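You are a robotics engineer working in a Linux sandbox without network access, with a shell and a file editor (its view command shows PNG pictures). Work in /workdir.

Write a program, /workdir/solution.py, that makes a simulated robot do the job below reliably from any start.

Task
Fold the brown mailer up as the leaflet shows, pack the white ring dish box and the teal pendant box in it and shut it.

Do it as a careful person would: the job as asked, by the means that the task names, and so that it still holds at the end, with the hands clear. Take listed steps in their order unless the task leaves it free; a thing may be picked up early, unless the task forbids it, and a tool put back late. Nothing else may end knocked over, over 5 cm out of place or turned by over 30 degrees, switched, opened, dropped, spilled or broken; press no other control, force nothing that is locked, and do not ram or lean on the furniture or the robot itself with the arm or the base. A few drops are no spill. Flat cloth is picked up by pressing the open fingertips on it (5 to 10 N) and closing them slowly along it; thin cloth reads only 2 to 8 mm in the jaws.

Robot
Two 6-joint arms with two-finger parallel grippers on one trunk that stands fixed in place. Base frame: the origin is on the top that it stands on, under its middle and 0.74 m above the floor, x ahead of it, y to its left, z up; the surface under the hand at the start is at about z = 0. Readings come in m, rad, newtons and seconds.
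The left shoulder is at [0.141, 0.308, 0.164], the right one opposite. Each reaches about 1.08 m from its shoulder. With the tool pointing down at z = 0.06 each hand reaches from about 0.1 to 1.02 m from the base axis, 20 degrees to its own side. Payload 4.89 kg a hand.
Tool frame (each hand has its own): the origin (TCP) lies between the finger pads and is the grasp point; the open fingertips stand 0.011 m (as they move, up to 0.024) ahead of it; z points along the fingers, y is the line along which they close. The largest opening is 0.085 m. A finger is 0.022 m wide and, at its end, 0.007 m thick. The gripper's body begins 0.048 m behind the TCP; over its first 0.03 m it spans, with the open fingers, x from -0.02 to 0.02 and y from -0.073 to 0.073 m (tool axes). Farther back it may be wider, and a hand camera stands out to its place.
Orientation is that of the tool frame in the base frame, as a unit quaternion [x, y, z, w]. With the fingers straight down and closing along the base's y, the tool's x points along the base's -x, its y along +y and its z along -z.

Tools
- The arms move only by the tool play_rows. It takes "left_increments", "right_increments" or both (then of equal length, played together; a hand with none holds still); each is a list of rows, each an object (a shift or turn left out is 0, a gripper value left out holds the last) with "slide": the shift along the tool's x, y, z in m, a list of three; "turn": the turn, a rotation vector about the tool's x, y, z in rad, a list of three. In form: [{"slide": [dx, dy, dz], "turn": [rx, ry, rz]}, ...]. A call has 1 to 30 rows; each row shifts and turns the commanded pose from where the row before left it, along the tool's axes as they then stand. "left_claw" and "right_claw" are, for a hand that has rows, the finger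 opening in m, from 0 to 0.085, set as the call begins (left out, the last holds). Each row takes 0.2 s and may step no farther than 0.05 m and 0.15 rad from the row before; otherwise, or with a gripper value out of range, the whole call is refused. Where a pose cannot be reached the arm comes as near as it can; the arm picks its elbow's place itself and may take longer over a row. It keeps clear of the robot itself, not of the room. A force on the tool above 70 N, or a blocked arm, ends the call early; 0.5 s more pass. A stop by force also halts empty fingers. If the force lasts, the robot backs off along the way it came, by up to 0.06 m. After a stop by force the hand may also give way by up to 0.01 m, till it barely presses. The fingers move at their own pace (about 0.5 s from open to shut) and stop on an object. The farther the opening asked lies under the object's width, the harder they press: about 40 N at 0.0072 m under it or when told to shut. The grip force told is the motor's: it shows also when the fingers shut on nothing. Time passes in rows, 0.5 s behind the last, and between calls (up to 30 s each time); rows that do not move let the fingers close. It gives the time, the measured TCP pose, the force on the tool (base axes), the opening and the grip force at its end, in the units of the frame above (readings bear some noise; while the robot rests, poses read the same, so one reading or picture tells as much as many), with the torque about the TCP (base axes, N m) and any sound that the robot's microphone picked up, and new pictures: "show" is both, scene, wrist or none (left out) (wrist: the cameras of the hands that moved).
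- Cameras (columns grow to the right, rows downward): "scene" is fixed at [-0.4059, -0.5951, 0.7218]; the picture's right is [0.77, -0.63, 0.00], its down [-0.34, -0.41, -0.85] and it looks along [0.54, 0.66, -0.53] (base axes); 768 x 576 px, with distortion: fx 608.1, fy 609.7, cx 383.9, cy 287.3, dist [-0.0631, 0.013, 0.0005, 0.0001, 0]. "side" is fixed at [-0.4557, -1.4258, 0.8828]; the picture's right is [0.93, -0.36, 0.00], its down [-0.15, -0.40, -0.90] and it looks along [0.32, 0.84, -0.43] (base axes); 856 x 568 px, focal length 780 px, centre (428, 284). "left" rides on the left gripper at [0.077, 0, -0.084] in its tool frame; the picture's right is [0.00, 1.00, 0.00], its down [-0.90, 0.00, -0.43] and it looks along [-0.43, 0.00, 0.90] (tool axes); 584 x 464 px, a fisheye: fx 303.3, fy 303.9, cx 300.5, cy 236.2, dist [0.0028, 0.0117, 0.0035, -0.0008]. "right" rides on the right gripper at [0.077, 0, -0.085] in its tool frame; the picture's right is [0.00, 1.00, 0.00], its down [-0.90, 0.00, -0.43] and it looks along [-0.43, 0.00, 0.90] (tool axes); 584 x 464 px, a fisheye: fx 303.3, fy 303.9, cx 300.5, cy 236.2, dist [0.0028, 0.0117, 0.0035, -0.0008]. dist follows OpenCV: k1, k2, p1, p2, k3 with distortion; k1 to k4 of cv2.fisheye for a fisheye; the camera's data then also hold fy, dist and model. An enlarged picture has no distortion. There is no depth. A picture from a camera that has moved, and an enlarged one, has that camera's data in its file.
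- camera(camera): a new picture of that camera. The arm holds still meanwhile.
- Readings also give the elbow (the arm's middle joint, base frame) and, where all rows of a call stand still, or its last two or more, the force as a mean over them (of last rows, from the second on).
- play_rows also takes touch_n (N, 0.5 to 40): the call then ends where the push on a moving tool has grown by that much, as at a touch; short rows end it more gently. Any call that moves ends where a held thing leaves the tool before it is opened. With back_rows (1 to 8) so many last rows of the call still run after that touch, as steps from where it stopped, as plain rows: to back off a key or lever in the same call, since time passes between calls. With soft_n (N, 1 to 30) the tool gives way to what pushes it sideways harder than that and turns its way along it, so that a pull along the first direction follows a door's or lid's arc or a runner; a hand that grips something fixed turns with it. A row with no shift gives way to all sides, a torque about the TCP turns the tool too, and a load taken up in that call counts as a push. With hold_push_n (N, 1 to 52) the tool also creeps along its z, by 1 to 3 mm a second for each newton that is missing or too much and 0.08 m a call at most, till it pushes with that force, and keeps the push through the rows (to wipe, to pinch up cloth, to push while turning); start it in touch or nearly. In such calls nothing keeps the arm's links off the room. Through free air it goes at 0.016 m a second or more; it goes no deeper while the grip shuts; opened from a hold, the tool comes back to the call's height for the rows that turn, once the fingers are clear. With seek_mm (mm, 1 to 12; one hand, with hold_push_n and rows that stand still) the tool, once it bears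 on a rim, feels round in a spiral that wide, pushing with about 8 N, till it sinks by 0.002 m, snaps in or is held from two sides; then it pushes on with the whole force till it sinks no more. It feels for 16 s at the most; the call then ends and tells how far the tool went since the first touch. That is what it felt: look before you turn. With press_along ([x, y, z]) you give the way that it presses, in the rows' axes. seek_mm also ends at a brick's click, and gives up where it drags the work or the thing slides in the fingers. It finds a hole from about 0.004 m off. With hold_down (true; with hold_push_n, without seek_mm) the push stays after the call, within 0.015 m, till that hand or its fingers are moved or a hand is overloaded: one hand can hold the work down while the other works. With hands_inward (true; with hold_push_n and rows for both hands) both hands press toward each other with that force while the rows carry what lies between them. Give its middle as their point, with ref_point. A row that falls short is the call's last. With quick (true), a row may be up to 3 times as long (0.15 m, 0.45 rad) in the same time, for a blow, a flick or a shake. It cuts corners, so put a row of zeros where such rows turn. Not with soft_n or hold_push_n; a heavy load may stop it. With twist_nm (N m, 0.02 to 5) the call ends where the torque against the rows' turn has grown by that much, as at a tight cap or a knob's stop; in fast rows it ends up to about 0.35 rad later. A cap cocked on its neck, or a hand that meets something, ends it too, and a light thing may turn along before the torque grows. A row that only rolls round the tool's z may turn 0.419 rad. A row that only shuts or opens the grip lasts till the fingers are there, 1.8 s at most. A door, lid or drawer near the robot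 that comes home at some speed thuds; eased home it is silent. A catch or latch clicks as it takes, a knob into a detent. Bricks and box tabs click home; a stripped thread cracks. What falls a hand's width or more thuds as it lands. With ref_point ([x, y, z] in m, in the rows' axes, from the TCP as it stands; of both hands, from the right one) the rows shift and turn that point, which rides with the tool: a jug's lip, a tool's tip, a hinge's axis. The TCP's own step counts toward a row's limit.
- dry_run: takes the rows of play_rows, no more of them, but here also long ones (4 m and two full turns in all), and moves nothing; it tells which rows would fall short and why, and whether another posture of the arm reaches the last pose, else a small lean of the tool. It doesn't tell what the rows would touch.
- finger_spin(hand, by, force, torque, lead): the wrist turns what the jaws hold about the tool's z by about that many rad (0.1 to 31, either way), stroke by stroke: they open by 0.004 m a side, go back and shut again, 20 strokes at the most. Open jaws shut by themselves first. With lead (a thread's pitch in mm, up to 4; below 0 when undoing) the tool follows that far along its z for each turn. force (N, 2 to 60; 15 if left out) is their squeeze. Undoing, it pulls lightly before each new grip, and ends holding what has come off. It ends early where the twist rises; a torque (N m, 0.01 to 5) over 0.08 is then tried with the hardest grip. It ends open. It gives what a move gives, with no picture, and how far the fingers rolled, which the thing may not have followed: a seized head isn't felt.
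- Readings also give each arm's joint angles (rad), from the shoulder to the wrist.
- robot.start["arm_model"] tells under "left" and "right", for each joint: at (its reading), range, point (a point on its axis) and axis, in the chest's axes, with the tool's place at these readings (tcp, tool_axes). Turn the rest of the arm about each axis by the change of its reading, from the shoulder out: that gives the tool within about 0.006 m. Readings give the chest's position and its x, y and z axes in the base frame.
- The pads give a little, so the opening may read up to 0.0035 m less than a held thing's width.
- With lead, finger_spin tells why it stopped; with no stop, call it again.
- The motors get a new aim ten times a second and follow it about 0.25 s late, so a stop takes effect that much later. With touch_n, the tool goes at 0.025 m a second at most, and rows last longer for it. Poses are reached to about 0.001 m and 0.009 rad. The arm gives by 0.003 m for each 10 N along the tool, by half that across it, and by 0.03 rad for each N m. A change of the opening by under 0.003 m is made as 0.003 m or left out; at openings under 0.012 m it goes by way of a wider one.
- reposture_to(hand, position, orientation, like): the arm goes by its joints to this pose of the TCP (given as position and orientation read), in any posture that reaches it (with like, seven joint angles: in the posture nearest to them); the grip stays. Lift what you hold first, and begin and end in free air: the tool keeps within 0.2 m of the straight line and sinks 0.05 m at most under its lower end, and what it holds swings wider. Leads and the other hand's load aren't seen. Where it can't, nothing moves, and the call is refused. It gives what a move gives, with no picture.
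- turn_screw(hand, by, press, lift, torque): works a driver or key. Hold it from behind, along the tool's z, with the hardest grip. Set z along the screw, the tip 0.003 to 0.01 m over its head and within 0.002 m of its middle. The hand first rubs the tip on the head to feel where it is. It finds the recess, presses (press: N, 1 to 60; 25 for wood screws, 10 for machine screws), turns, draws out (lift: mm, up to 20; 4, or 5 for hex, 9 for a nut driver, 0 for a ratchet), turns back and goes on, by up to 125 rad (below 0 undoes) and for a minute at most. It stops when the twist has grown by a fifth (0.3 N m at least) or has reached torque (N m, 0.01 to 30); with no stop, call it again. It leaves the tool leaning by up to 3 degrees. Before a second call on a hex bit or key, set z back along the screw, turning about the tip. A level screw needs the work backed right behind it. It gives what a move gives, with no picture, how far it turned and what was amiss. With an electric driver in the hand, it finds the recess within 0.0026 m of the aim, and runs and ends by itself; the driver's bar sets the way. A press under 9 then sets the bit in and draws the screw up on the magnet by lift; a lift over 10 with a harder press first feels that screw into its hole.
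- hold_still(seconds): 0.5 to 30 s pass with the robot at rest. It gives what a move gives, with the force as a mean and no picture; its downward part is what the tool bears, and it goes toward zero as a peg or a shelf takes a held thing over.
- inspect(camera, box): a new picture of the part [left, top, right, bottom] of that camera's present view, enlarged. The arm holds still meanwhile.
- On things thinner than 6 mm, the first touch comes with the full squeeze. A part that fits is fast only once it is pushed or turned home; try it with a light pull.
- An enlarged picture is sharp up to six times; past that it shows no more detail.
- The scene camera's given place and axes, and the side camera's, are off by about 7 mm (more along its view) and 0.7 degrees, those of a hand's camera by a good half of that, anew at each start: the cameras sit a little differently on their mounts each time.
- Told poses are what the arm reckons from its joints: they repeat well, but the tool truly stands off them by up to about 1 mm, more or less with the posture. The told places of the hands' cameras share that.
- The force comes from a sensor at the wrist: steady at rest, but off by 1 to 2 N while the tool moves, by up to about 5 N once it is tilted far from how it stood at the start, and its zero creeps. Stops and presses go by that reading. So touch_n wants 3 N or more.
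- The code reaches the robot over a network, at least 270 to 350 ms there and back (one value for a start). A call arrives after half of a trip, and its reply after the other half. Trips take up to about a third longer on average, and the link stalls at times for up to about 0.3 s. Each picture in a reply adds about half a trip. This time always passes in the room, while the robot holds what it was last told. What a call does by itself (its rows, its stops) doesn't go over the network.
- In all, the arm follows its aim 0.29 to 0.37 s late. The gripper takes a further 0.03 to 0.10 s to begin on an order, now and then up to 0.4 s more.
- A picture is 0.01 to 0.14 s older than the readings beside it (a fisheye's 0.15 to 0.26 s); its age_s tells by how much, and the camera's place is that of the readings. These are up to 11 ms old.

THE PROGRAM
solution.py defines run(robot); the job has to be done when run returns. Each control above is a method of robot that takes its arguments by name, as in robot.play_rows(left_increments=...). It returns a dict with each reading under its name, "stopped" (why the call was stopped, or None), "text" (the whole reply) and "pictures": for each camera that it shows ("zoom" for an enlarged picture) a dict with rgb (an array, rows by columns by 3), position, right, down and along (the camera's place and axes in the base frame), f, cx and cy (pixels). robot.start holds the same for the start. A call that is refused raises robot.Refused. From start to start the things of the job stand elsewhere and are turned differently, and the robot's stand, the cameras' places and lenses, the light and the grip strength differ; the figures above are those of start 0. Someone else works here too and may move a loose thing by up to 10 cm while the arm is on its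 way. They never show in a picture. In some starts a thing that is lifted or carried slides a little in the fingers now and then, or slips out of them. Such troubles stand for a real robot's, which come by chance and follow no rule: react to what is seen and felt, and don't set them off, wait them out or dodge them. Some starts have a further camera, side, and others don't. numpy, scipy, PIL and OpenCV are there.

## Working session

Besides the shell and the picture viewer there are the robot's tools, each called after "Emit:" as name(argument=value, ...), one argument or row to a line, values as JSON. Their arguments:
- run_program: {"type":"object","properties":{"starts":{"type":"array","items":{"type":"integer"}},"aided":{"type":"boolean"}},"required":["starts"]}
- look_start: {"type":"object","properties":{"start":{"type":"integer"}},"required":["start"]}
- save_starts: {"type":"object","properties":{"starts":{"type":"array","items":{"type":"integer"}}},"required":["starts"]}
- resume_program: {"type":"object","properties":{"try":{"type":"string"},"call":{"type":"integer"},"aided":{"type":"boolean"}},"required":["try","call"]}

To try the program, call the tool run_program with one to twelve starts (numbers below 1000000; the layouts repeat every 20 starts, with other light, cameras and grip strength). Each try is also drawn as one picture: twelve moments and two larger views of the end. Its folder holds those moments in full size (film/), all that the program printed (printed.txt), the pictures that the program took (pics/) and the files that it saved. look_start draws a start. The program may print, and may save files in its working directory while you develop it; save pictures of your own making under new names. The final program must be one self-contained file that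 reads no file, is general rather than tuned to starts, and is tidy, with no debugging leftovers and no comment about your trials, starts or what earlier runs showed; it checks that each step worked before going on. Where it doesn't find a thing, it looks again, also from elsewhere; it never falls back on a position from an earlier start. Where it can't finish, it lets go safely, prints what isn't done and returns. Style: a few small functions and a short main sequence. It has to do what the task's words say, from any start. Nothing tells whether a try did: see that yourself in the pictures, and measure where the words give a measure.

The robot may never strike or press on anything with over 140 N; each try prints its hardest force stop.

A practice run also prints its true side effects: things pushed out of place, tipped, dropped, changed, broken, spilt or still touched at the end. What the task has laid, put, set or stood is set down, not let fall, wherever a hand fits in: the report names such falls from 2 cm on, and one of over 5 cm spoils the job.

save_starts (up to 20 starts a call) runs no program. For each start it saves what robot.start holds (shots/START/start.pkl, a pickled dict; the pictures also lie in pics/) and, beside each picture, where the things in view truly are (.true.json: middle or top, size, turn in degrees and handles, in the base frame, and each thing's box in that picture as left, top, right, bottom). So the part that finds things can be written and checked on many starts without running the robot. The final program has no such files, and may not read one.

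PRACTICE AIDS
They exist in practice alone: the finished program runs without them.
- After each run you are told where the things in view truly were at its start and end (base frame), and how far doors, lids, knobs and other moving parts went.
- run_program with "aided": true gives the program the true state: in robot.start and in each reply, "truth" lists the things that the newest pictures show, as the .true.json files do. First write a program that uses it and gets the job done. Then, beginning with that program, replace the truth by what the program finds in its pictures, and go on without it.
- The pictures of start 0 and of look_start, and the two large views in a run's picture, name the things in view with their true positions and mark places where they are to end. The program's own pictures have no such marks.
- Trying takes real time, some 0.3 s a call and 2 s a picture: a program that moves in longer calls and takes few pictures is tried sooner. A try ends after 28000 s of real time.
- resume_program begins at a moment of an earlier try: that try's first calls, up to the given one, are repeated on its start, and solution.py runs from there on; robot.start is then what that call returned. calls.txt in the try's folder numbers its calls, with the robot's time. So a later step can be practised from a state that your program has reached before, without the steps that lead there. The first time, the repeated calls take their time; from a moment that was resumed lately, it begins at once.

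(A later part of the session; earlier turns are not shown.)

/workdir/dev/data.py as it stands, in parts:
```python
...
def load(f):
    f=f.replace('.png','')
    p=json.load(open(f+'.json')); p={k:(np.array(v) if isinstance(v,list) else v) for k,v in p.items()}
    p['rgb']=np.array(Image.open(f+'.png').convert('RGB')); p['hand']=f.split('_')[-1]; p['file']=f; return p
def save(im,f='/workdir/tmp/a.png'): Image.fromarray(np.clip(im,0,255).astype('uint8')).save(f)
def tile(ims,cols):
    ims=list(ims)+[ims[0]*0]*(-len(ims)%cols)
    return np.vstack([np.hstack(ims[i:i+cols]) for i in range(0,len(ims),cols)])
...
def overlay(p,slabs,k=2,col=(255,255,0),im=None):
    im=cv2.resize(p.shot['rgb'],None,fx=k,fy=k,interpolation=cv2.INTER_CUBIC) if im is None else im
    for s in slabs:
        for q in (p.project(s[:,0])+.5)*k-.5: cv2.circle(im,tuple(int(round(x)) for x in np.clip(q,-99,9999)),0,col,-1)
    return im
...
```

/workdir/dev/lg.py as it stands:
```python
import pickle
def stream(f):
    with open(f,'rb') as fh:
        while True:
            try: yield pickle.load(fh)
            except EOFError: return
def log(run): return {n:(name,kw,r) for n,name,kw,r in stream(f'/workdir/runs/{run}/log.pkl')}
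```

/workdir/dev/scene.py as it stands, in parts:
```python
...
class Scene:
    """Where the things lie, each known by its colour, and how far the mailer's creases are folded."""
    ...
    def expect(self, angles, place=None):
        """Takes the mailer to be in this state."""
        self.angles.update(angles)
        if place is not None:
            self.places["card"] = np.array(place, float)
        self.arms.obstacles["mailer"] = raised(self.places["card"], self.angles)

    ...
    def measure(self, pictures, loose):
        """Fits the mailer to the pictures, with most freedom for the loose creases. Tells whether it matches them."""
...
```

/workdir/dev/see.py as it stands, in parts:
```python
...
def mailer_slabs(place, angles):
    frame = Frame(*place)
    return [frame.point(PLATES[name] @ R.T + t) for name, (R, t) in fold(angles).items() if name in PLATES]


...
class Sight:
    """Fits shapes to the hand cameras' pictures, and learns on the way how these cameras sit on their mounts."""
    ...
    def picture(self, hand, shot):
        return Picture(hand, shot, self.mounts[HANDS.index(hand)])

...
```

View /workdir/runs/059_start200/film.png

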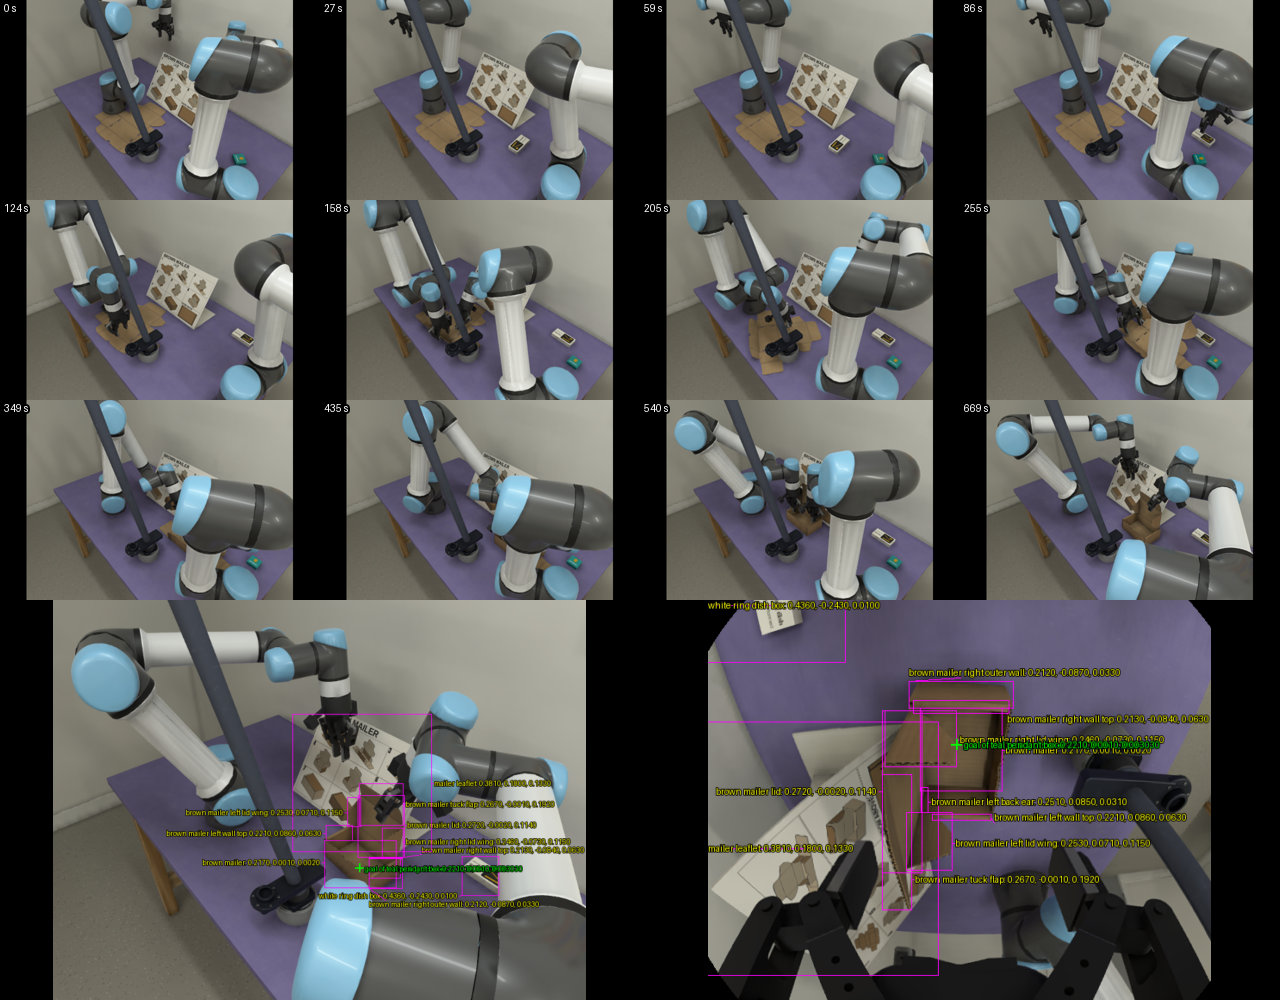

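```bash
cd /workdir; ls runs/059_start200/pics | tail -24; tail -50 runs/059_start200/calls.txt | cut -c1-150; cat dev/see.py
```

```text
217_right.json
217_right.png
224_right.json
224_right.png
231_right.json
231_right.png
248_right.json
248_right.png
252_right.json
252_right.png
258_right.json
258_right.png
264_left.json
264_left.png
270_left.json
270_left.png
277_left.json
277_left.png
283_left.json
283_left.png
290_left.json
290_left.png
296_left.json
296_left.png
206 539.8 s play_rows
207 542.0 s play_rows
208 542.3 s camera
209 544.3 s play_rows
210 546.7 s play_rows
211 548.0 s play_rows
212 548.3 s camera
213 550.4 s play_rows
214 555.2 s play_rows
215 561.0 s hold_still
216 563.5 s play_rows
217 565.3 s play_rows
218 565.6 s camera
219 569.9 s play_rows
220 572.1 s play_rows
221 575.4 s play_rows
222 577.2 s play_rows
223 577.5 s camera
224 579.6 s play_rows
225 584.4 s play_rows
226 590.4 s hold_still
227 592.8 s play_rows
228 594.6 s play_rows
229 594.9 s camera
230 597.1 s play_rows
231 601.9 s play_rows
232 607.8 s hold_still
233 610.1 s play_rows
234 612.0 s play_rows
235 612.4 s camera
236 614.5 s play_rows
237 619.3 s play_rows
238 625.2 s hold_still
239 627.6 s play_rows
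240 629.4 s play_rows
241 629.8 s camera
242 632.0 s play_rows
243 636.8 s play_rows
244 642.6 s hold_still
245 645.0 s play_rows
246 646.8 s play_rows
247 647.2 s camera
248 649.4 s play_rows
249 654.2 s play_rows
250 660.0 s hold_still
251 662.4 s play_rows
252 664.2 s play_rows
253 664.5 s camera
254 666.7 s play_rows
255 669.2 s play_rows


# Seeing

TABLE_COLOUR = np.float32([1.04, 1.0, 1.39])
REACHES = (24, 16, 10, 6, 4, 3)
CELL = 0.004
GRID = np.stack(np.meshgrid(np.arange(-0.5, 0.8, CELL), np.arange(-1.0, 1.0, CELL), [0.0], indexing="ij"), -1)[:, :, 0]


def grown(mask, by):
    return cv2.distanceTransform(np.uint8(~mask), cv2.DIST_L2, 3) <= by


def bands(mask, width):
    """The strips just inside and just outside a mask's outline."""
    return mask & grown(~mask, width), grown(mask, width) & ~mask


class Picture:
    """A hand camera's picture, balanced on the colour of the table and sorted by what each pixel shows."""

    def __init__(self, hand, shot, mount):
        self.hand, self.shot, self.mount = hand, shot, mount
        rgb = cv2.GaussianBlur(np.float32(shot["rgb"]), (0, 0), 0.8)
        r, g, b = cv2.split(rgb)
        purple = (b - g) / (g + 20) * (r > 0.85 * g)
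        r, g, b = cv2.split(rgb * TABLE_COLOUR / np.median(rgb[purple >= 0.5 * np.percentile(purple, 98)], axis=0))
        self.table = (b > 1.2 * g + 0.03) & (r > 0.88 * g)
        card = (r > 1.28 * b + 0.03) & (r > 1.08 * g)
        teal = (g > 1.25 * r + 0.03) & (b < 1.1 * g)
        white = (g > 0.9) & (abs(r - b) < 0.16 * g) & ~teal
        self.shows, self.known = {"card": card, "teal": teal, "white": white}, self.table | card | teal | white
        box_rim = grown(~self.table & ~card & (g > 0.45), 2), np.maximum(b - g, 0)
        self.rims = {"card": (grown(card, 2), b - 0.66 * r), "teal": box_rim, "white": box_rim}
        self.backdrop = grown(self.table | (g > 0.8) & ~card, 1)

    def edges(self, points):
        """How sharply the brightness changes where these points appear; the cut edges of card stand out most."""
        brightness = np.log(np.float32(self.shot["rgb"][..., 0]) + 20)
        fine, coarse = (cv2.GaussianBlur(brightness, (0, 0), blur) for blur in (0.7, 1.6))
        return sample(cv2.GaussianBlur(abs(fine - coarse), (0, 0), 1.2) * self.rims["card"][0], self.project(points))

    def ground(self, colour):
        return self.table if colour == "card" else self.table | self.shows["card"]

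    def camera(self, error=0.0):
        told, off = np.array([self.shot[k] for k in ("right", "down", "along")]).T, self.mount + error
        return self.shot["position"] + told @ off[:3], told @ Rot.from_rotvec(off[3:]).as_matrix()

    def project(self, points, error=0.0):
        position, axes = self.camera(error)
        d, shot = (points - position) @ axes, self.shot
        radius = np.linalg.norm(d[..., :2], axis=-1, keepdims=True) + 1e-12
        angle = np.arctan2(radius, d[..., 2:])
        bent = angle * np.polyval([*shot["dist"][::-1], 1], np.minimum(angle, 1.3) ** 2)
        return d[..., :2] / radius * bent * (shot["f"], shot["fy"]) + (shot["cx"], shot["cy"])

    def slope(self, points, normals, error):
        """How many pixels each point moves along its normal for a m along the base's axes."""
        moved = self.project(points[:, None] + 1e-5 * np.eye(3), error) - self.project(points[:, None], error)
        return np.einsum("njk,nk->nj", moved, normals) / 1e-5

    def cover(self, slabs, error=0.0):
        """The pixels that these slabs would cover."""
        mask = np.zeros(self.table.shape, np.uint8)
        for slab in np.split(np.int32(16 * self.project(np.vstack(slabs), error)), np.cumsum([len(s) for s in slabs[:-1]])):
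            for share in np.linspace(0, 1, 2 + np.abs(slab[:, 1] - slab[:, 0]).max() // 48):
                cv2.fillPoly(mask, [np.int32(slab[:, 0] + share * (slab[:, 1] - slab[:, 0]))], 1, shift=4)
        return mask > 0

    def outline(self, slabs, colour, reach, error):
        """Matches the slabs' outline to the picture: which points, across which way, and how many pixels off."""
        inside, outside = self.rims[colour]
        pixels = self.project(np.vstack(slabs), error)
        ends = [self.project(np.vstack([np.roll(s[:, 0], k, 0) for s in slabs]), error) for k in (1, -1)]
        normal = (ends[1] - ends[0]) @ [[0, 1], [-1, 0]]
        normal = np.vstack([normal, -normal]) / np.tile(np.linalg.norm(normal, axis=1) + 1e-9, 2)[:, None]
        index = np.tile(np.arange(len(pixels)), 2)
        face = np.einsum("nfk,nk->nf", pixels[index], normal).argmax(1)
        steps = np.arange(-reach - 2, reach + 3)
        probes = pixels[index, face][:, None] + steps[:, None] * normal[:, None]
        bare = sample(self.cover(slabs, error), probes[:, reach + 4:reach + 6 + reach // 3]).max(1) < 0.5
        profile = sample(outside, probes)
        rise = profile[:, 2:] - profile[:, :-2]
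        score = np.minimum(rise[:, 1:-1], 0.15 + 0.2 * rise[:, 1:-1]) * (1 - 0.3 * abs(steps[2:-2]) / reach)
        score *= sample(inside, probes[:, :-4]) * sample(self.backdrop, probes[:, 4:])
        best, rows = score.argmax(1), np.arange(len(score))
        before, peak, after = (rise[rows, best + k] for k in range(3))
        keep = bare & (score.max(1) > 0.09) & (peak >= before) & (peak > after)
        off = best - reach + 0.5 * (after - before) / np.maximum(2 * peak - before - after, 1e-6)
        return (index[keep], face[keep]), normal[keep], off[keep]


def sample(image, pixels):
    return cv2.remap(np.float32(image), np.float32(pixels), None, cv2.INTER_LINEAR)


def slab(corners, thickness, step=6.0):
    """Points round an outline, on the lower and the upper face of a plate."""
    corners = np.array(corners, float)
    sides = zip(corners, np.roll(corners, -1, 0))
    rim = np.vstack([np.linspace(a, b, int(np.hypot(*(b - a)) / step) + 1, endpoint=False) for a, b in sides])
    return np.stack([np.c_[rim, np.full(len(rim), z)] for z in (0, thickness)], 1)


def oblong(length, near, far):
    return [(-length / 2, near), (length / 2, near), (length / 2, far), (-length / 2, far)]


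PLATES = {name: slab(panel[3], CARD) for name, panel in PANELS.items()}


def mailer_slabs(place, angles):
    frame = Frame(*place)
    return [frame.point(PLATES[name] @ R.T + t) for name, (R, t) in fold(angles).items() if name in PLATES]


def box_slabs(colour, place, floor=0):
    length, width, height = BOXES[colour]
    return [Frame(*place).point(slab(oblong(length, -width / 2, width / 2), height, 3) + (0, 0, floor))]


def leaflet_slabs(place):
    return [Frame(*place).point(slab(oblong(420, -95, 95), 2))]


def match(pictures, slabs, colour, width=5, errors=(0.0, 0.0)):
    """How well the slabs' outline parts this colour from the ground: near 1 if wholly, about 0.5 or less if not at all."""
    right, wrong = np.zeros(2), np.full(2, 50.0)
    for picture in pictures:
        inner, outer = bands(picture.cover(slabs, errors[HANDS.index(picture.hand)]), width)
        own, ground = picture.shows[colour], picture.ground(colour)
        right += (inner & own).sum(), (outer & ground).sum()
        wrong += (inner & ground).sum(), 0.6 * (outer & own).sum()
    return min(right / (right + wrong))


def rough_angle(pictures, place, angles, crease):
    """A crease's angle, near the expected one if in doubt, at which the mailer covers the most card and the least else."""
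    def merit(change):
        slabs = mailer_slabs(place, {**angles, crease: angles[crease] + change})
        return sum((1.0 * p.shows["card"] - p.backdrop)[p.cover(slabs)].sum() - 25 * abs(change) for p in pictures)

    return angles[crease] + max((change for change in range(-90, 31, 5) if angles[crease] + change > -15), key=merit)


def flap_angle(pictures, place, angles, flap):
    """The angle, near the expected one if in doubt, at which the rim of a flap seen against other card lies on edges."""
    choices = np.arange(-70, 130, 2.0)
    turned = (fold({**angles, flap: angle})[flap] for angle in choices)
    rims = Frame(*place).point([PLATES[flap].mean(1) @ R.T + t for R, t in turned])
    off_hinge = np.linalg.norm(rims[0] - rims[-1], axis=1) > 0.012
    merit = sum(np.sqrt(picture.edges(rims[:, off_hinge])).sum(1) for picture in pictures)
    return choices[np.argmax(merit * (1 - abs(choices - angles[flap]) / 600))]


def plan_view(pictures, layer, z=0.0):
    """For each cell of the level z, the mean of a layer over the pictures that show the cell."""
    total, count = 0.0, 0.0
    for picture in pictures:
        pixels = picture.project(GRID + (0, 0, z))
        total, count = total + sample(layer(picture), pixels), count + sample(picture.known, pixels)
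    return total / np.maximum(count, 1)


def footprint(slabs, origin=GRID[0, 0, :2], size=GRID.shape[:2]):
    mask = np.zeros(size, np.uint8)
    for part in slabs:
        cv2.fillPoly(mask, [np.int32(np.round((part[:, 0, :2] - origin) / CELL))[:, ::-1]], 1)
    return mask > 0


def likeliest(pictures, slabs_at, colour, z=0.0):
    """The place where a shape has the most of this colour within it and of the ground round it, and that share."""
    layers = plan_view(pictures, lambda p: p.shows[colour], z), plan_view(pictures, lambda p: p.ground(colour), z)
    half = int(max(np.linalg.norm(part[..., :2], axis=-1).max() for part in slabs_at((0, 0, 0))) / CELL) + 6
    found = []
    for yaw in np.arange(-180, 180, 4.0):
        rims = bands(footprint(slabs_at((0, 0, yaw)), -half * CELL, (2 * half + 1,) * 2), 4)
        score = np.prod([cv2.filter2D(layer, -1, rim / rim.sum()) for layer, rim in zip(layers, rims)], 0)
        found.append((score.max(), *GRID.reshape(-1, 3)[score.argmax(), :2], yaw))
    return np.array(max(found)[1:]), max(found)[0]


class Sight:
    """Fits shapes to the hand cameras' pictures, and learns on the way how these cameras sit on their mounts."""

    def __init__(self):
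        self.mounts = np.zeros((2, 6))
        self.sureness = np.diag(np.tile([0.004] * 3 + [0.007] * 3, 2) ** -2.0)

    def picture(self, hand, shot):
        return Picture(hand, shot, self.mounts[HANDS.index(hand)])

    def fit(self, pictures, slabs_at, colour, guess, spread, reaches, learn):
        """Moves a shape's numbers from the guess till its outline lies on the pictures'. Gives them and how well it matches."""
        n, m = len(guess), len(guess) + 12
        start = np.r_[guess, np.zeros(12 + 6 * len(pictures))]
        prior = np.diag(np.r_[spread, np.ones(12), np.tile([0.0004] * 3 + [0.0012] * 3, len(pictures))] ** -2.0)
        prior[n:m, n:m], x = self.sureness, start.copy()
        for reach in reaches:
            slabs, rows, offs = slabs_at(x[:n]), [], []
            points = np.vstack(slabs)
            motion = np.stack([(np.vstack(slabs_at(x[:n] + d)) - points) / 1e-4 for d in 1e-4 * np.eye(n)], -1)
            for i, picture in enumerate(pictures):
                mount, own = (slice(k, k + 6) for k in (n + 6 * HANDS.index(picture.hand), m + 6 * i))
                error = x[mount] + x[own]
                which, normal, off = picture.outline(slabs, colour, reach, error)
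                seen, (position, axes) = points[which], picture.camera(error)
                slope = picture.slope(seen, normal, error)
                J = np.zeros((len(off), len(x)))
                J[:, :n] = np.einsum("nj,njp->np", slope, motion[which])
                J[:, mount] = J[:, own] = -np.c_[slope @ axes, np.cross(seen - position, slope) @ axes]
                rows.append(J)
                offs.append(off)
            J, off, step = np.vstack(rows), np.concatenate(offs), np.zeros(len(x))
            for tolerance in reach * np.array([1, 0.5, 0.25, 0.25]):
                weight = 1.5 / reach / (1 + ((off - J @ step) / tolerance) ** 2) ** 2
                covariance = np.linalg.inv(prior + J.T * weight @ J)
                step = covariance @ (J.T * weight @ off + prior @ (start - x))
            x += step
        score = match(pictures, slabs_at(x[:n]), colour, errors=x[n:m].reshape(2, 6))
        if learn and score > 0.85:
            self.mounts += x[n:m].reshape(2, 6)
            self.sureness = np.linalg.inv(covariance[n:m, n:m])
        return x[:n], score
```

```bash
cd /workdir && cat dev/scene.py dev/card.py; cat dev/data.py
```

```text
# What is known of the scene

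SURVEYS = (
    ((0.3, 0.72, 0.36, 110), (0.38, 0.62, 0.36, 180), (0.3, 0.15, 0.36, 180), (0.17, 0.12, 0.36, 60), (0.4, 0.3, 0.36, 60)),
    ((0.1, 0.8, 0.33, 150), (0.42, 0.5, 0.33, 90), (0.35, 0.0, 0.33, 120), (0.05, 0.13, 0.33, 30)),
)


def spheres(points, radius):
    return np.c_[points, np.full(len(points), radius)]


def raised(place, angles):
    """Points on the rims of the mailer's panels that stand off the table."""
    rim = np.vstack(mailer_slabs(place, angles))[::2, 0]
    return spheres(rim[rim[:, 2] > 0.012], 0.0)


class Scene:
    """Where the things lie, each known by its colour, and how far the mailer's creases are folded."""

    def __init__(self, arms):
        self.arms, self.sight = arms, Sight()
        self.places, self.angles = {}, {}
        self.leaflet = self.table = self.side = self.holder = None

    def frame(self, side=None):
        return Frame(*self.places["card"], side or self.side)

    def slabs(self, colour, place):
        return mailer_slabs(place, self.angles) if colour == "card" else box_slabs(colour, place)

    def shoot(self, *hands):
        return [self.sight.picture(h, self.arms.robot.camera(camera=h)["pictures"][h]) for h in hands]

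    def find(self, colour, pictures):
        """Looks for a thing anywhere in the pictures."""
        slabs_at = partial(self.slabs, colour)
        guess, share = likeliest(pictures, slabs_at, colour, 0.019 if colour in BOXES else 0.0)
        if share < 0.2:
            return False
        place, score = self.sight.fit(pictures, slabs_at, colour, guess, (0.02, 0.02, 8), REACHES[1:], learn=not self.places)
        if score < 0.6:
            return False
        self.places[colour] = place
        return True

    def search(self, colours, hands):
        """Takes pictures from all round till they show these things, and gives the pictures."""
        arms, pictures = self.arms, []
        for spots in SURVEYS:
            for hand in hands:
                for pose in (mirrored(hand, *spot) for spot in spots):
                    if arms.room(**{hand: (pose, OPEN), OTHER[hand]: (arms.aim[OTHER[hand]], OPEN)}) > 0.005:
                        arms.travel(hand, pose, height=0.33, claw=OPEN)
                        pictures += self.shoot(hand)
                arms.rest(hand)
            if all(self.find(colour, pictures) for colour in colours):
                return pictures
        raise Failed("the mailer or a box is nowhere to be seen")

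    def chart(self, pictures):
        """Notes the bare part of the table, the leaflet's sloping face and the wall behind it."""
        (x, y, yaw), _ = likeliest(pictures, leaflet_slabs, "white")
        both_ways = Frame(x, y, yaw), Frame(x, y, yaw + 180)
        self.leaflet = max(both_ways, key=lambda f: f.axes[:, 1] @ (f.origin - self.frame().origin))
        bare = ~grown(plan_view(pictures, lambda p: p.table) < 0.4, 1)
        self.table = grown(bare, 2) | grown(footprint(sum((self.slabs(*known) for known in self.places.items()), [])), 8)
        back = np.sign(self.leaflet.axes[0, 1])
        wall = [back * (100 + np.percentile(back * GRID[bare][:, 0], 99.5)), 0, 0.3, 100]
        profile = [(v, 258 * t) for t in np.linspace(0, 1, 16) for v in (149 * t - 84, 85 - 20 * t)]
        face = [(u, v, z) for u in range(-200, 201, 20) for v, z in profile]
        self.arms.obstacles["fixed"] = np.vstack([POLE, spheres(self.leaflet.point(face), 0.012), wall])

    def spare(self, points):
        """How far ahead of these points the foot of the leaflet lies."""
        foot, inward = self.leaflet.point((0, -95, 0)), self.leaflet.axes[:, 1]
        return min((foot - points) @ inward / inward[0]) if inward[0] > 0 else 1.0

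    def expect(self, angles, place=None):
        """Takes the mailer to be in this state."""
        self.angles.update(angles)
        if place is not None:
            self.places["card"] = np.array(place, float)
        self.arms.obstacles["mailer"] = raised(self.places["card"], self.angles)

    def look(self, hands, expected=()):
        """Measures the mailer's place and its creases anew. Tells whether it is about as it was taken to be."""
        self.expect(expected)
        return self.measure(self.shoot(*hands), expected)

    def holds(self, hand, colour, floor):
        """Tells whether a box is seen to lie in the mailer."""
        (picture,) = self.shoot(hand)
        inside = picture.cover([self.frame().point(slab(oblong(150, -48, 48), floor + BOXES[colour][2]))])
        return picture.shows[colour][inside].sum() > 0.25 * picture.cover(box_slabs(colour, self.places["card"], floor)).sum()

    def measure(self, pictures, loose):
        """Fits the mailer to the pictures, with most freedom for the loose creases. Tells whether it matches them."""
        place, angles = self.places["card"], dict(self.angles)
        flaps = {name: angles[name] for name in loose if "ear" in name or "wing" in name}

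        def slabs_at(x):
            return mailer_slabs(x[:3], dict(zip(angles, x[3:])))

        for name in loose:
            if name not in flaps:
                angles[name] = rough_angle(pictures, place, angles, name)
        guess = np.r_[place, list(angles.values())]
        spread = np.r_[0.01, 0.01, 3, [8 if name in loose else 1.5 for name in angles]]
        x, score = self.sight.fit(pictures, slabs_at, "card", guess, spread, REACHES, learn="back" not in angles)
        if score < 0.72:
            return False
        self.expect(dict(zip(angles, x[3:])), x[:3])
        self.expect({name: flap_angle(pictures, x[:3], {**self.angles, **flaps}, name) for name in flaps})
        return True


# The mailer's blank

CARD = 3.0
BASE_U, BASE_V, WALL, LID, TUCK = 88.3, 52.4, 62.0, 101.8, 55.8
LID_V, TUCK_V = BASE_V + WALL, BASE_V + WALL + LID
TOP_U, INNER_U, EDGE_U, EAR_U, WING_U = 150.4, 157.2, 216.4, 85.0, 77.0


def blank_panels():
    """For each panel: its parent, the way from its crease outward, the crease's distance from the middle, its outline."""
    def whole(half):
        return half + [(-u, v) for u, v in half[::-1]]

    corner = [(46.3 + 25 * cos(a), 247 + 25 * sin(a)) for a in range(0, 91, 18)]
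    notch = [(11 * cos(a), -114.2 + 11 * sin(a)) for a in (0, 36, 72)]
    panels = {
        "base": ("table", (0, 1), -BASE_V, whole([(BASE_U, -BASE_V), (BASE_U, BASE_V)])),
        "front": ("base", (0, -1), BASE_V, whole([(85, -BASE_V), (85, -114.2)] + notch)),
        "back": ("base", (0, 1), BASE_V, whole([(85, BASE_V), (85, LID_V)])),
        "lid": ("back", (0, 1), LID_V, whole([(77, LID_V), (77, TUCK_V)])),
        "tuck": ("lid", (0, 1), TUCK_V, whole([(71.3, TUCK_V)] + corner)),
    }
    ear = [(85, 55.5), (85, 112), (108, 110.7), (133, 96.5), (133, 59), (129.5, 55.5)]
    wing = [(77, 117.5), (85, 118.5), (94, 122), (103, 128), (112, 137), (120, 146.5), (129, 160.5), (129, 191), (77, 209.5)]
    inner = [(INNER_U, 50), (EDGE_U, 48), (EDGE_U, 38), (219.3, 37), (219.3, 19), (EDGE_U, 18)]
    for s, m in ((1, "+"), (-1, "-")):
        for name, parent, crease, outline in (
            ("front ear", "front", EAR_U, [(u, -v) for u, v in ear]),
            ("back ear", "back", EAR_U, ear),
            ("wing", "lid", WING_U, wing),
            ("outer", "base", BASE_U, [(BASE_U, 54), (TOP_U, 54), (TOP_U, -54), (BASE_U, -54)]),
            ("top", "outer" + m, TOP_U, [(TOP_U, 50.3), (INNER_U, 50.3), (INNER_U, -50.3), (TOP_U, -50.3)]),
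            ("inner", "top" + m, INNER_U, inner + [(u, -v) for u, v in inner[::-1]]),
        ):
            panels[name + m] = (parent, (s, 0), crease, [(s * u, v) for u, v in outline])
    return panels


PANELS = blank_panels()


def fold(angles):
    """For each panel, the rotation and shift that carry its flat points to where these crease angles put them."""
    placed = {"table": (np.eye(3), np.zeros(3))}
    for name, (parent, out, crease, _) in PANELS.items():
        turn = rot(*np.array([out[1], -out[0]]) * angles.get(name, 0.0))
        pivot = np.array([out[0] * crease, out[1] * crease, CARD / 2])
        R, t = placed[parent]
        placed[name] = (R @ turn, t + R @ (pivot - turn @ pivot))
    return placed


def spot(angles, panel, u, v):
    """Where these crease angles put a point of a panel's outer face."""
    R, t = fold(angles)[panel]
    return R @ (u, v, 0) + t
import sys; sys.path.insert(0,'/workdir/dev')
from m1 import *
import json, glob, os
def load(f):
    f=f.replace('.png','')
    p=json.load(open(f+'.json')); p={k:(np.array(v) if isinstance(v,list) else v) for k,v in p.items()}
    p['rgb']=np.array(Image.open(f+'.png').convert('RGB')); p['hand']=f.split('_')[-1]; p['file']=f; return p
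def save(im,f='/workdir/tmp/a.png'): Image.fromarray(np.clip(im,0,255).astype('uint8')).save(f)
def tile(ims,cols):
    ims=list(ims)+[ims[0]*0]*(-len(ims)%cols)
    return np.vstack([np.hstack(ims[i:i+cols]) for i in range(0,len(ims),cols)])
exec(open('/workdir/dev/old/dbg.py').read().split('class Spy')[0].replace('def note','def _note'))
LONG={'F':'front','B':'back','L':'lid','T':'tuck',**{a+k:n+m for a,m in (('r','+'),('l','-')) for k,n in (('fe','front ear'),('be','back ear'),('lw','wing'),('ow','outer'),('wt','top'),('iw','inner'))}}
def moment(run,n):
    log=pickle.load(open(f'/workdir/runs/{run}/log.pkl','rb')); T={}
    for k in sorted(log):
        if k<=n: T.update(truth(log[k]['r']))
    r=log[n]['r']; shots=[]
    for h in HANDS:
        R=Rot.from_quat(r[h+'_orientation']).as_matrix(); c=r[h+'_position']+R@[0.077,0,-0.0845]
        fs=[(np.linalg.norm(json.load(open(f))['position']-c),f) for f in glob.glob(f'/workdir/runs/{run}/pics/*_{h}.json')]
        if fs and min(fs)[0]<0.002: shots.append(load(min(fs)[1][:-5]))
    return shots,np.array([T['M'][0],T['M'][1],T['M'][3]]),{LONG[k]:v for k,v in T.items() if k in LONG}
from lg import *
def looks(run,kind='measure'):
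    out=[d for d in stream(f'/workdir/runs/{run}/looks.pkl') if d['kind']==kind]
    for d in out:
        d['sight']=S=Sight(); S.mounts,S.sureness=d['mounts'],d['sureness']
        d['shots']=[(h,{**s,'rgb':cv2.imdecode(s['rgb'],1)}) for h,s in d['shots']]
    return out
def pics(d): return [d['sight'].picture(h,s) for h,s in d['shots']]
def overlay(p,slabs,k=2,col=(255,255,0),im=None):
    im=cv2.resize(p.shot['rgb'],None,fx=k,fy=k,interpolation=cv2.INTER_CUBIC) if im is None else im
    for s in slabs:
        for q in (p.project(s[:,0])+.5)*k-.5: cv2.circle(im,tuple(int(round(x)) for x in np.clip(q,-99,9999)),0,col,-1)
    return im
def rows_of(run,n):
    L=log(run); r=[L[k][2] for k in range(n-1,0,-1) if k in L and 'left_position' in L[k][2]][0]
    P={h:(np.array(r[h+'_position']),Rot.from_quat(r[h+'_orientation']).as_matrix()) for h in HANDS}; W={h:L[n][1].get(h+'_claw',r[h+'_grip_width']) for h in HANDS}
    out=[dict(P)]; hs=[h for h in HANDS if h+'_increments' in L[n][1]]
    for i in range(len(L[n][1][hs[0]+'_increments'])):
        for h in hs:
            p,R=P[h]; row=L[n][1][h+'_increments'][i]; P[h]=p+R@row['slide'],R@Rot.from_rotvec(row['turn']).as_matrix()
        out.append(dict(P))
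    r=L[n][2]
    return out,W,{h:(np.array(r[h+'_position']),Rot.from_quat(r[h+'_orientation']).as_matrix()) for h in HANDS}
def stage(run,name): return pickle.load(open(f'/workdir/runs/{run}/stage_{name}.pkl','rb'))
def redo(d):
    P=pics(d); sc=Scene(type('A',(),{'obstacles':{}})); sc.sight=d['sight']; sc.places=dict(d['places']); sc.angles=dict(d['angles'])
    return P,sc,sc.measure(P,d['loose'])
def classes(p):
    im=np.zeros(p.table.shape+(3,),'uint8')
    im[p.table]=(90,70,160)
    for c,col in (('card',(200,140,60)),('white',(230,230,230)),('teal',(0,200,180))): im[p.shows[c]]=col
    return im
```

```bash
cd /workdir/dev && cat > w1.py <<'E'
from data import *
R='/workdir/runs/059_start200/pics/'
place=np.array([0.217,0.001,-93.0])
ang={'base':0,'front':89.3,'back':89.2,'lid':-1.4,'tuck':16.7,'wing+':101.3,'wing-':103.4}
for m in '+-':
    for n in ('front ear','back ear','outer','top','inner'): ang[n+m]=89.5
ims=[]
for f in ('270_left','296_left','258_right'):
    s=load(R+f); S=Sight(); p=S.picture(s['hand'],s)
    sc=Scene(type('A',(),{'obstacles':{}})); sc.places={'card':place}; sc.angles=dict(ang)
    w='wing-' if 'left' in f else 'wing+'
    sc.expect({w:100,'lid':8})
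    ok=sc.measure([p],{w:100,'lid':8})
    print(f,ok,sc.places['card'].round(4),{k:round(v,1) for k,v in sc.angles.items() if k in ('back','lid','tuck',w)})
    ims.append(cv2.resize(s['rgb'],None,fx=2,fy=2,interpolation=cv2.INTER_CUBIC)[200:800,200:900])
    ims.append(overlay(p,mailer_slabs(sc.places['card'],sc.angles))[200:800,200:900])
save(tile(ims[2:],2))
E
OMP_NUM_THREADS=1 python w1.py
```

```text
270_left True [  0.213   0.001 -91.785] {'back': np.float64(89.4), 'lid': np.float64(-2.6), 'tuck': np.float64(16.4), 'wing-': np.float64(106.0)}
296_left True [  0.215   0.001 -92.861] {'back': np.float64(89.4), 'lid': np.float64(-2.1), 'tuck': np.float64(16.3), 'wing-': np.float64(104.0)}
258_right True [  0.21   -0.002 -89.691] {'back': np.float64(89.4), 'lid': np.float64(-3.5), 'tuck': np.float64(16.2), 'wing+': np.float64(94.0)}
```

View /workdir/tmp/a.png

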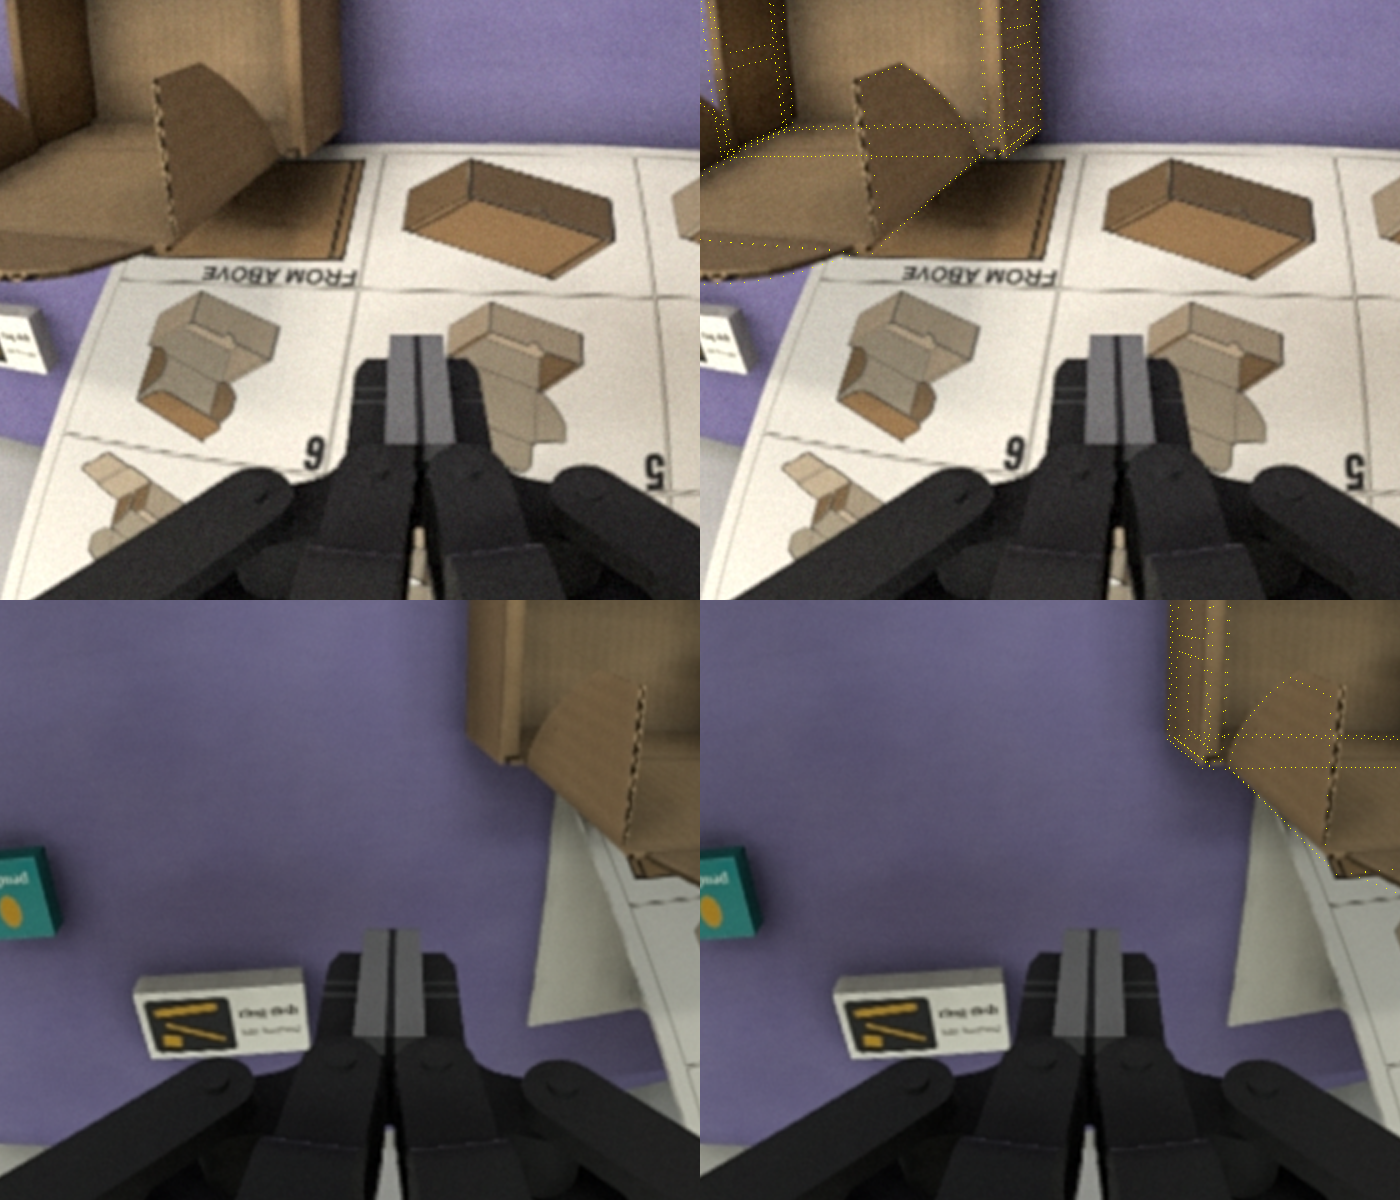

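```bash
cd /workdir && cat dev/rp.py | head -40; echo ----; cat dev/dbg.py; ls runs/059_start200; ls runs/059_start200/pics/*.png | xargs -n1 basename | tr '\n' ' '
```

```text
"""Replays a logged run into solution.py and checks that it makes the same calls."""
import sys,glob,json,runpy,time,numpy as np
from PIL import Image
from lg import *
def flat(kw): return {k:np.array([r['slide']+r['turn'] for r in v]) if 'incr' in k else v for k,v in kw.items()}
class R:
    class Refused(Exception): pass
    def __init__(s,run):
        s.L=log(run); s.n=0; s.pics=[f for f in sorted(glob.glob(f'/workdir/runs/{run}/pics/*t.png')) if '/000_' not in f]; s.worst=0
        st=pickle.load(open(f'/workdir/runs/{run}/stage_survey.pkl','rb'))
        from scipy.spatial.transform import Rotation as Rot
        s.start={k:v for h,(p,M) in st['aim'].items() for k,v in ((h+'_position',p),(h+'_orientation',Rot.from_matrix(M).as_quat()),(h+'_grip_width',.085))}
    def __getattr__(s,name):
        def call(**kw):
            s.n+=1; nm,k0,r=s.L[s.n]; a,b=flat(kw),flat(k0)
            assert nm==name and a.keys()==b.keys(),(s.n,nm,name,a.keys(),b.keys())
            for k in a:
                if isinstance(a[k],str): assert a[k]==b[k]
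                else:
                    assert np.shape(a[k])==np.shape(b[k]),(s.n,k,np.shape(a[k]),np.shape(b[k]))
                    s.worst=max(s.worst,np.abs(a[k]-b[k]).max()); assert s.worst<1e-3,(s.n,k,s.worst)
            if name=='camera':
                f=s.pics.pop(0); p={k:(np.array(v) if isinstance(v,list) else v) for k,v in json.load(open(f[:-4]+'.json')).items()}
                r={**r,'pictures':{kw['camera']:{**p,'rgb':np.array(Image.open(f).convert('RGB'))}}}
            return r
        return call
for run in sys.argv[1:]:
    t0=time.time(); r=R(run); runpy.run_path('/workdir/solution.py')['run'](r); print(run,r.n,'of',len(r.L),'worst',r.worst,'cpu',round(time.time()-t0),flush=True)
----


import pickle, time, traceback, base64, copy
np.set_printoptions(precision=3, suppress=True, linewidth=200)

def note(*a):
    with open("notes.txt", "a") as f:
        print(*a, file=f)

SHORT = {"front wall": "F", "back wall": "B", "lid": "L", "tuck flap": "T"}
LONG = {'F':'front','B':'back','L':'lid','T':'tuck',**{a+k:n+m for a,m in (('r','+'),('l','-')) for k,n in (('fe','front ear'),('be','back ear'),('lw','wing'),('ow','outer'),('wt','top'),('iw','inner'))}}
def truth(r):
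    out = {}
    for t in r.get("truth") or []:
        n = t["name"].replace("brown mailer ", "")
        if "now" in t:
            out[SHORT.get(n) or "".join(w[0] for w in n.split())] = t["now"]
        elif n == "brown mailer":
            out["M"] = (*t["centre"], t["yaw"], t.get("tilt"))
        elif n.startswith(("white", "teal")):
            out[n.split()[0]] = (*t["centre"], t["yaw"], t.get("tilt"))
    return out

def where():
    st = [f for f in traceback.extract_stack() if f.filename == traceback.extract_stack()[-1].filename and f.name not in
          ("where", "call", "go", "move", "push", "travel", "wait", "shoot", "look", "<listcomp>", "<genexpr>", "attempt", "run", "staged", "spy_measure", "spy_find", "spy_holds", "keep", "check", "rest")]
    return f"{st[-1].name}:{st[-1].lineno}" if st else "?"

class Spy:
    """Logs every call."""
    def __init__(self, robot, n0=0):
        self._r, self.start, self.Refused, self.n, self.T, self.said = robot, robot.start, robot.Refused, n0, truth(robot.start), {}
        self.fresh = {}
    def __getattr__(self, name):
        def call(**kw):
            r = getattr(self._r, name)(**kw)
            self.n += 1
            self.T.update(truth(r))
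            self.fresh = {**(self.fresh if name == "camera" else {}), **truth(r)}
            new = {k: v for k, v in self.T.items() if (self.said.get(k) != v if isinstance(v, tuple) else abs(self.said.get(k, 0) - v) > 2)}
            self.said.update(new)
            s = " ".join(f"{k}={v}".replace(" ", "") for k, v in sorted(new.items()))
            if name != "camera":
                f = lambda h: f"{h[0].upper() if h + '_increments' in kw else h[0]}{np.round(r[h + '_contact_force']).astype(int).tolist()}w{1000 * r[h + '_grip_width']:.1f}".replace(" ", "")
                extra = [f"{k}:{str(v)[:110]}" for k, v in r.items() if (k in ("stopped", "heard") or "reach" in k) and v]
                note(f"#{self.n} {where()} t={r['t']}", f("left"), f("right"), s, *extra)
            elif s:
                note(f"#{self.n} cam", s)
            with open("log.pkl", "ab") as fh: pickle.dump((self.n, name, kw, {k: v for k, v in r.items() if k != "pictures"}), fh)
            return r
        return call

def keep(kind, scene, pictures, **more):
    shots = [(p.hand, {**p.shot, "rgb": cv2.imencode(".png", np.uint8(p.shot["rgb"]))[1]}) for p in pictures]
    with open("looks.pkl", "ab") as fh:
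        pickle.dump(dict(kind=kind, n=scene.arms.robot.n, where=where(), shots=shots, places=scene.places, angles=scene.angles, mounts=scene.sight.mounts, sureness=scene.sight.sureness,
                         T=scene.arms.robot.fresh, hands={h: (scene.arms.pose(h), scene.arms.width(h)) for h in HANDS}, **more), fh)

_measure, _find, _run = Scene.measure, Scene.find, run
def spy_measure(self, pictures, loose):
    keep("measure", self, pictures, loose=list(loose))
    ok, T = _measure(self, pictures, loose), self.arms.robot.fresh
    if "M" in T:
        M = np.array(T["M"])[[0, 1, 3]]
        e = self.places["card"] - M
        note("   LOOK", where(), ok, np.round([1000 * e[0], 1000 * e[1], wrap(e[2])], 1), *[f"{k}:{self.angles.get(n, 0):.0f}/{T[k]:.0f}" for k, n in LONG.items() if k in T and (n in loose and len(loose) < 6 or abs(self.angles.get(n, 0) - T[k]) > 5)])
        if OVERRIDE and (not ok or np.hypot(*e[:2]) > .004 or abs(wrap(e[2])) > 2 or any(abs(self.angles.get(n, 0) - T[k]) > (15 if k in "T" or n not in loose else 7) for k, n in LONG.items() if k in T)):
            note("   OVERRIDDEN")
            self.expect({"base": T["M"][4], **{n: T[k] for k, n in LONG.items() if k in T}}, M)
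            return True
    else:
        note("   LOOK", where(), ok, self.places["card"], *[f"{k}:{self.angles.get(n, 0):.0f}" for k, n in LONG.items() if n in loose or k in "BFLT"])
    return ok
def spy_find(self, colour, pictures, *a, **k):
    if colour == "card" or len(pictures) < 10: keep("find", self, pictures, colour=colour)
    ok, T = _find(self, colour, pictures, *a, **k), self.arms.robot.T
    note("   FIND", where(), colour, ok, self.places.get(colour), T.get(colour, T.get("M")))
    return ok
def spy_holds(self, hand, colour, floor, _holds=Scene.holds):
    pictures = self.shoot(hand); keep("holds", self, pictures, colour=colour, floor=floor)
    self.shoot = lambda h: pictures
    ok = _holds(self, hand, colour, floor); del self.shoot
    note("   HOLDS", colour, ok, self.arms.robot.T.get(colour))
    return ok
def match(pictures, slabs, colour, *a, _match=match, **k):
    m = _match(pictures, slabs, colour, *a, **k)
    if m < 0.85 or traceback.extract_stack()[-2].name == "pick_up": note("   match", colour, round(m, 2))
    return m
Scene.measure, Scene.find, Scene.holds = spy_measure, spy_find, spy_holds

def stage(step):
    def staged(arms, scene):
        global RESUME
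        if "held" in vars(type(arms.robot._r)): arms.robot._r.scene = scene
        if RESUME:
            if step.__name__ != RESUME["stage"]: return
            st = pickle.loads(base64.b64decode(RESUME["state"])); RESUME = None
            arms.aim, arms.obstacles = st["aim"], st["obstacles"]
            arms.robot.T = {**st["T"], **arms.robot.T} if arms.robot.T else {}
            vars(scene).update(st["scene"]); vars(scene.sight).update(st["sight"])
            scene.leaflet = Frame(*scene.leaflet)
            scene.table = np.unpackbits(scene.table, count=GRID[..., 0].size).reshape(GRID.shape[:2]) > 0
        sc = {k: v for k, v in vars(scene).items() if k not in ("arms", "sight")}
        if sc["table"] is not None: sc["table"], sc["leaflet"] = np.packbits(sc["table"]), sc["leaflet"].place
        pickle.dump(dict(n=arms.robot.n, aim=arms.aim, obstacles=arms.obstacles, scene=sc, sight=vars(scene.sight), T=arms.robot.T), open(f"stage_{step.__name__}.pkl", "wb"))
        note("== STAGE", step.__name__, arms.robot.n)
        try:
            step(arms, scene)
        except Exception as e:
            note("FAILED", repr(e), [f"{f.name}:{f.lineno}" for f in traceback.extract_tb(e.__traceback__) if f.name not in ("attempt", "<genexpr>")][1:])
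            raise Failed(repr(e)[:80])
        if step.__name__ == UNTIL: raise Failed("until")
    staged.__doc__ = step.__name__[:6]
    return staged
STEPS = tuple(map(stage, STEPS))

def run(robot):
    _run(Spy(robot, RESUME["n"] if RESUME else 0))
calls.txt
film
film.png
pics
printed.txt
solution.py
000_left.png 000_right.png 000_scene.png 000_side.png 005_left.png 007_left.png 010_left.png 013_left.png 015_left.png 019_right.png 021_right.png 024_right.png 026_right.png 029_right.png 036_right.png 038_right.png 047_right.png 051_right.png 054_right.png 062_right.png 072_left.png 073_right.png 095_left.png 104_left.png 105_right.png 128_left.png 136_right.png 144_right.png 151_right.png 156_left.png 163_left.png 170_left.png 175_left.png 179_left.png 186_left.png 204_left.png 211_right.png 217_right.png 224_right.png 231_right.png 248_right.png 252_right.png 258_right.png 264_left.png 270_left.png 277_left.png 283_left.png 290_left.png 296_left.png 
```

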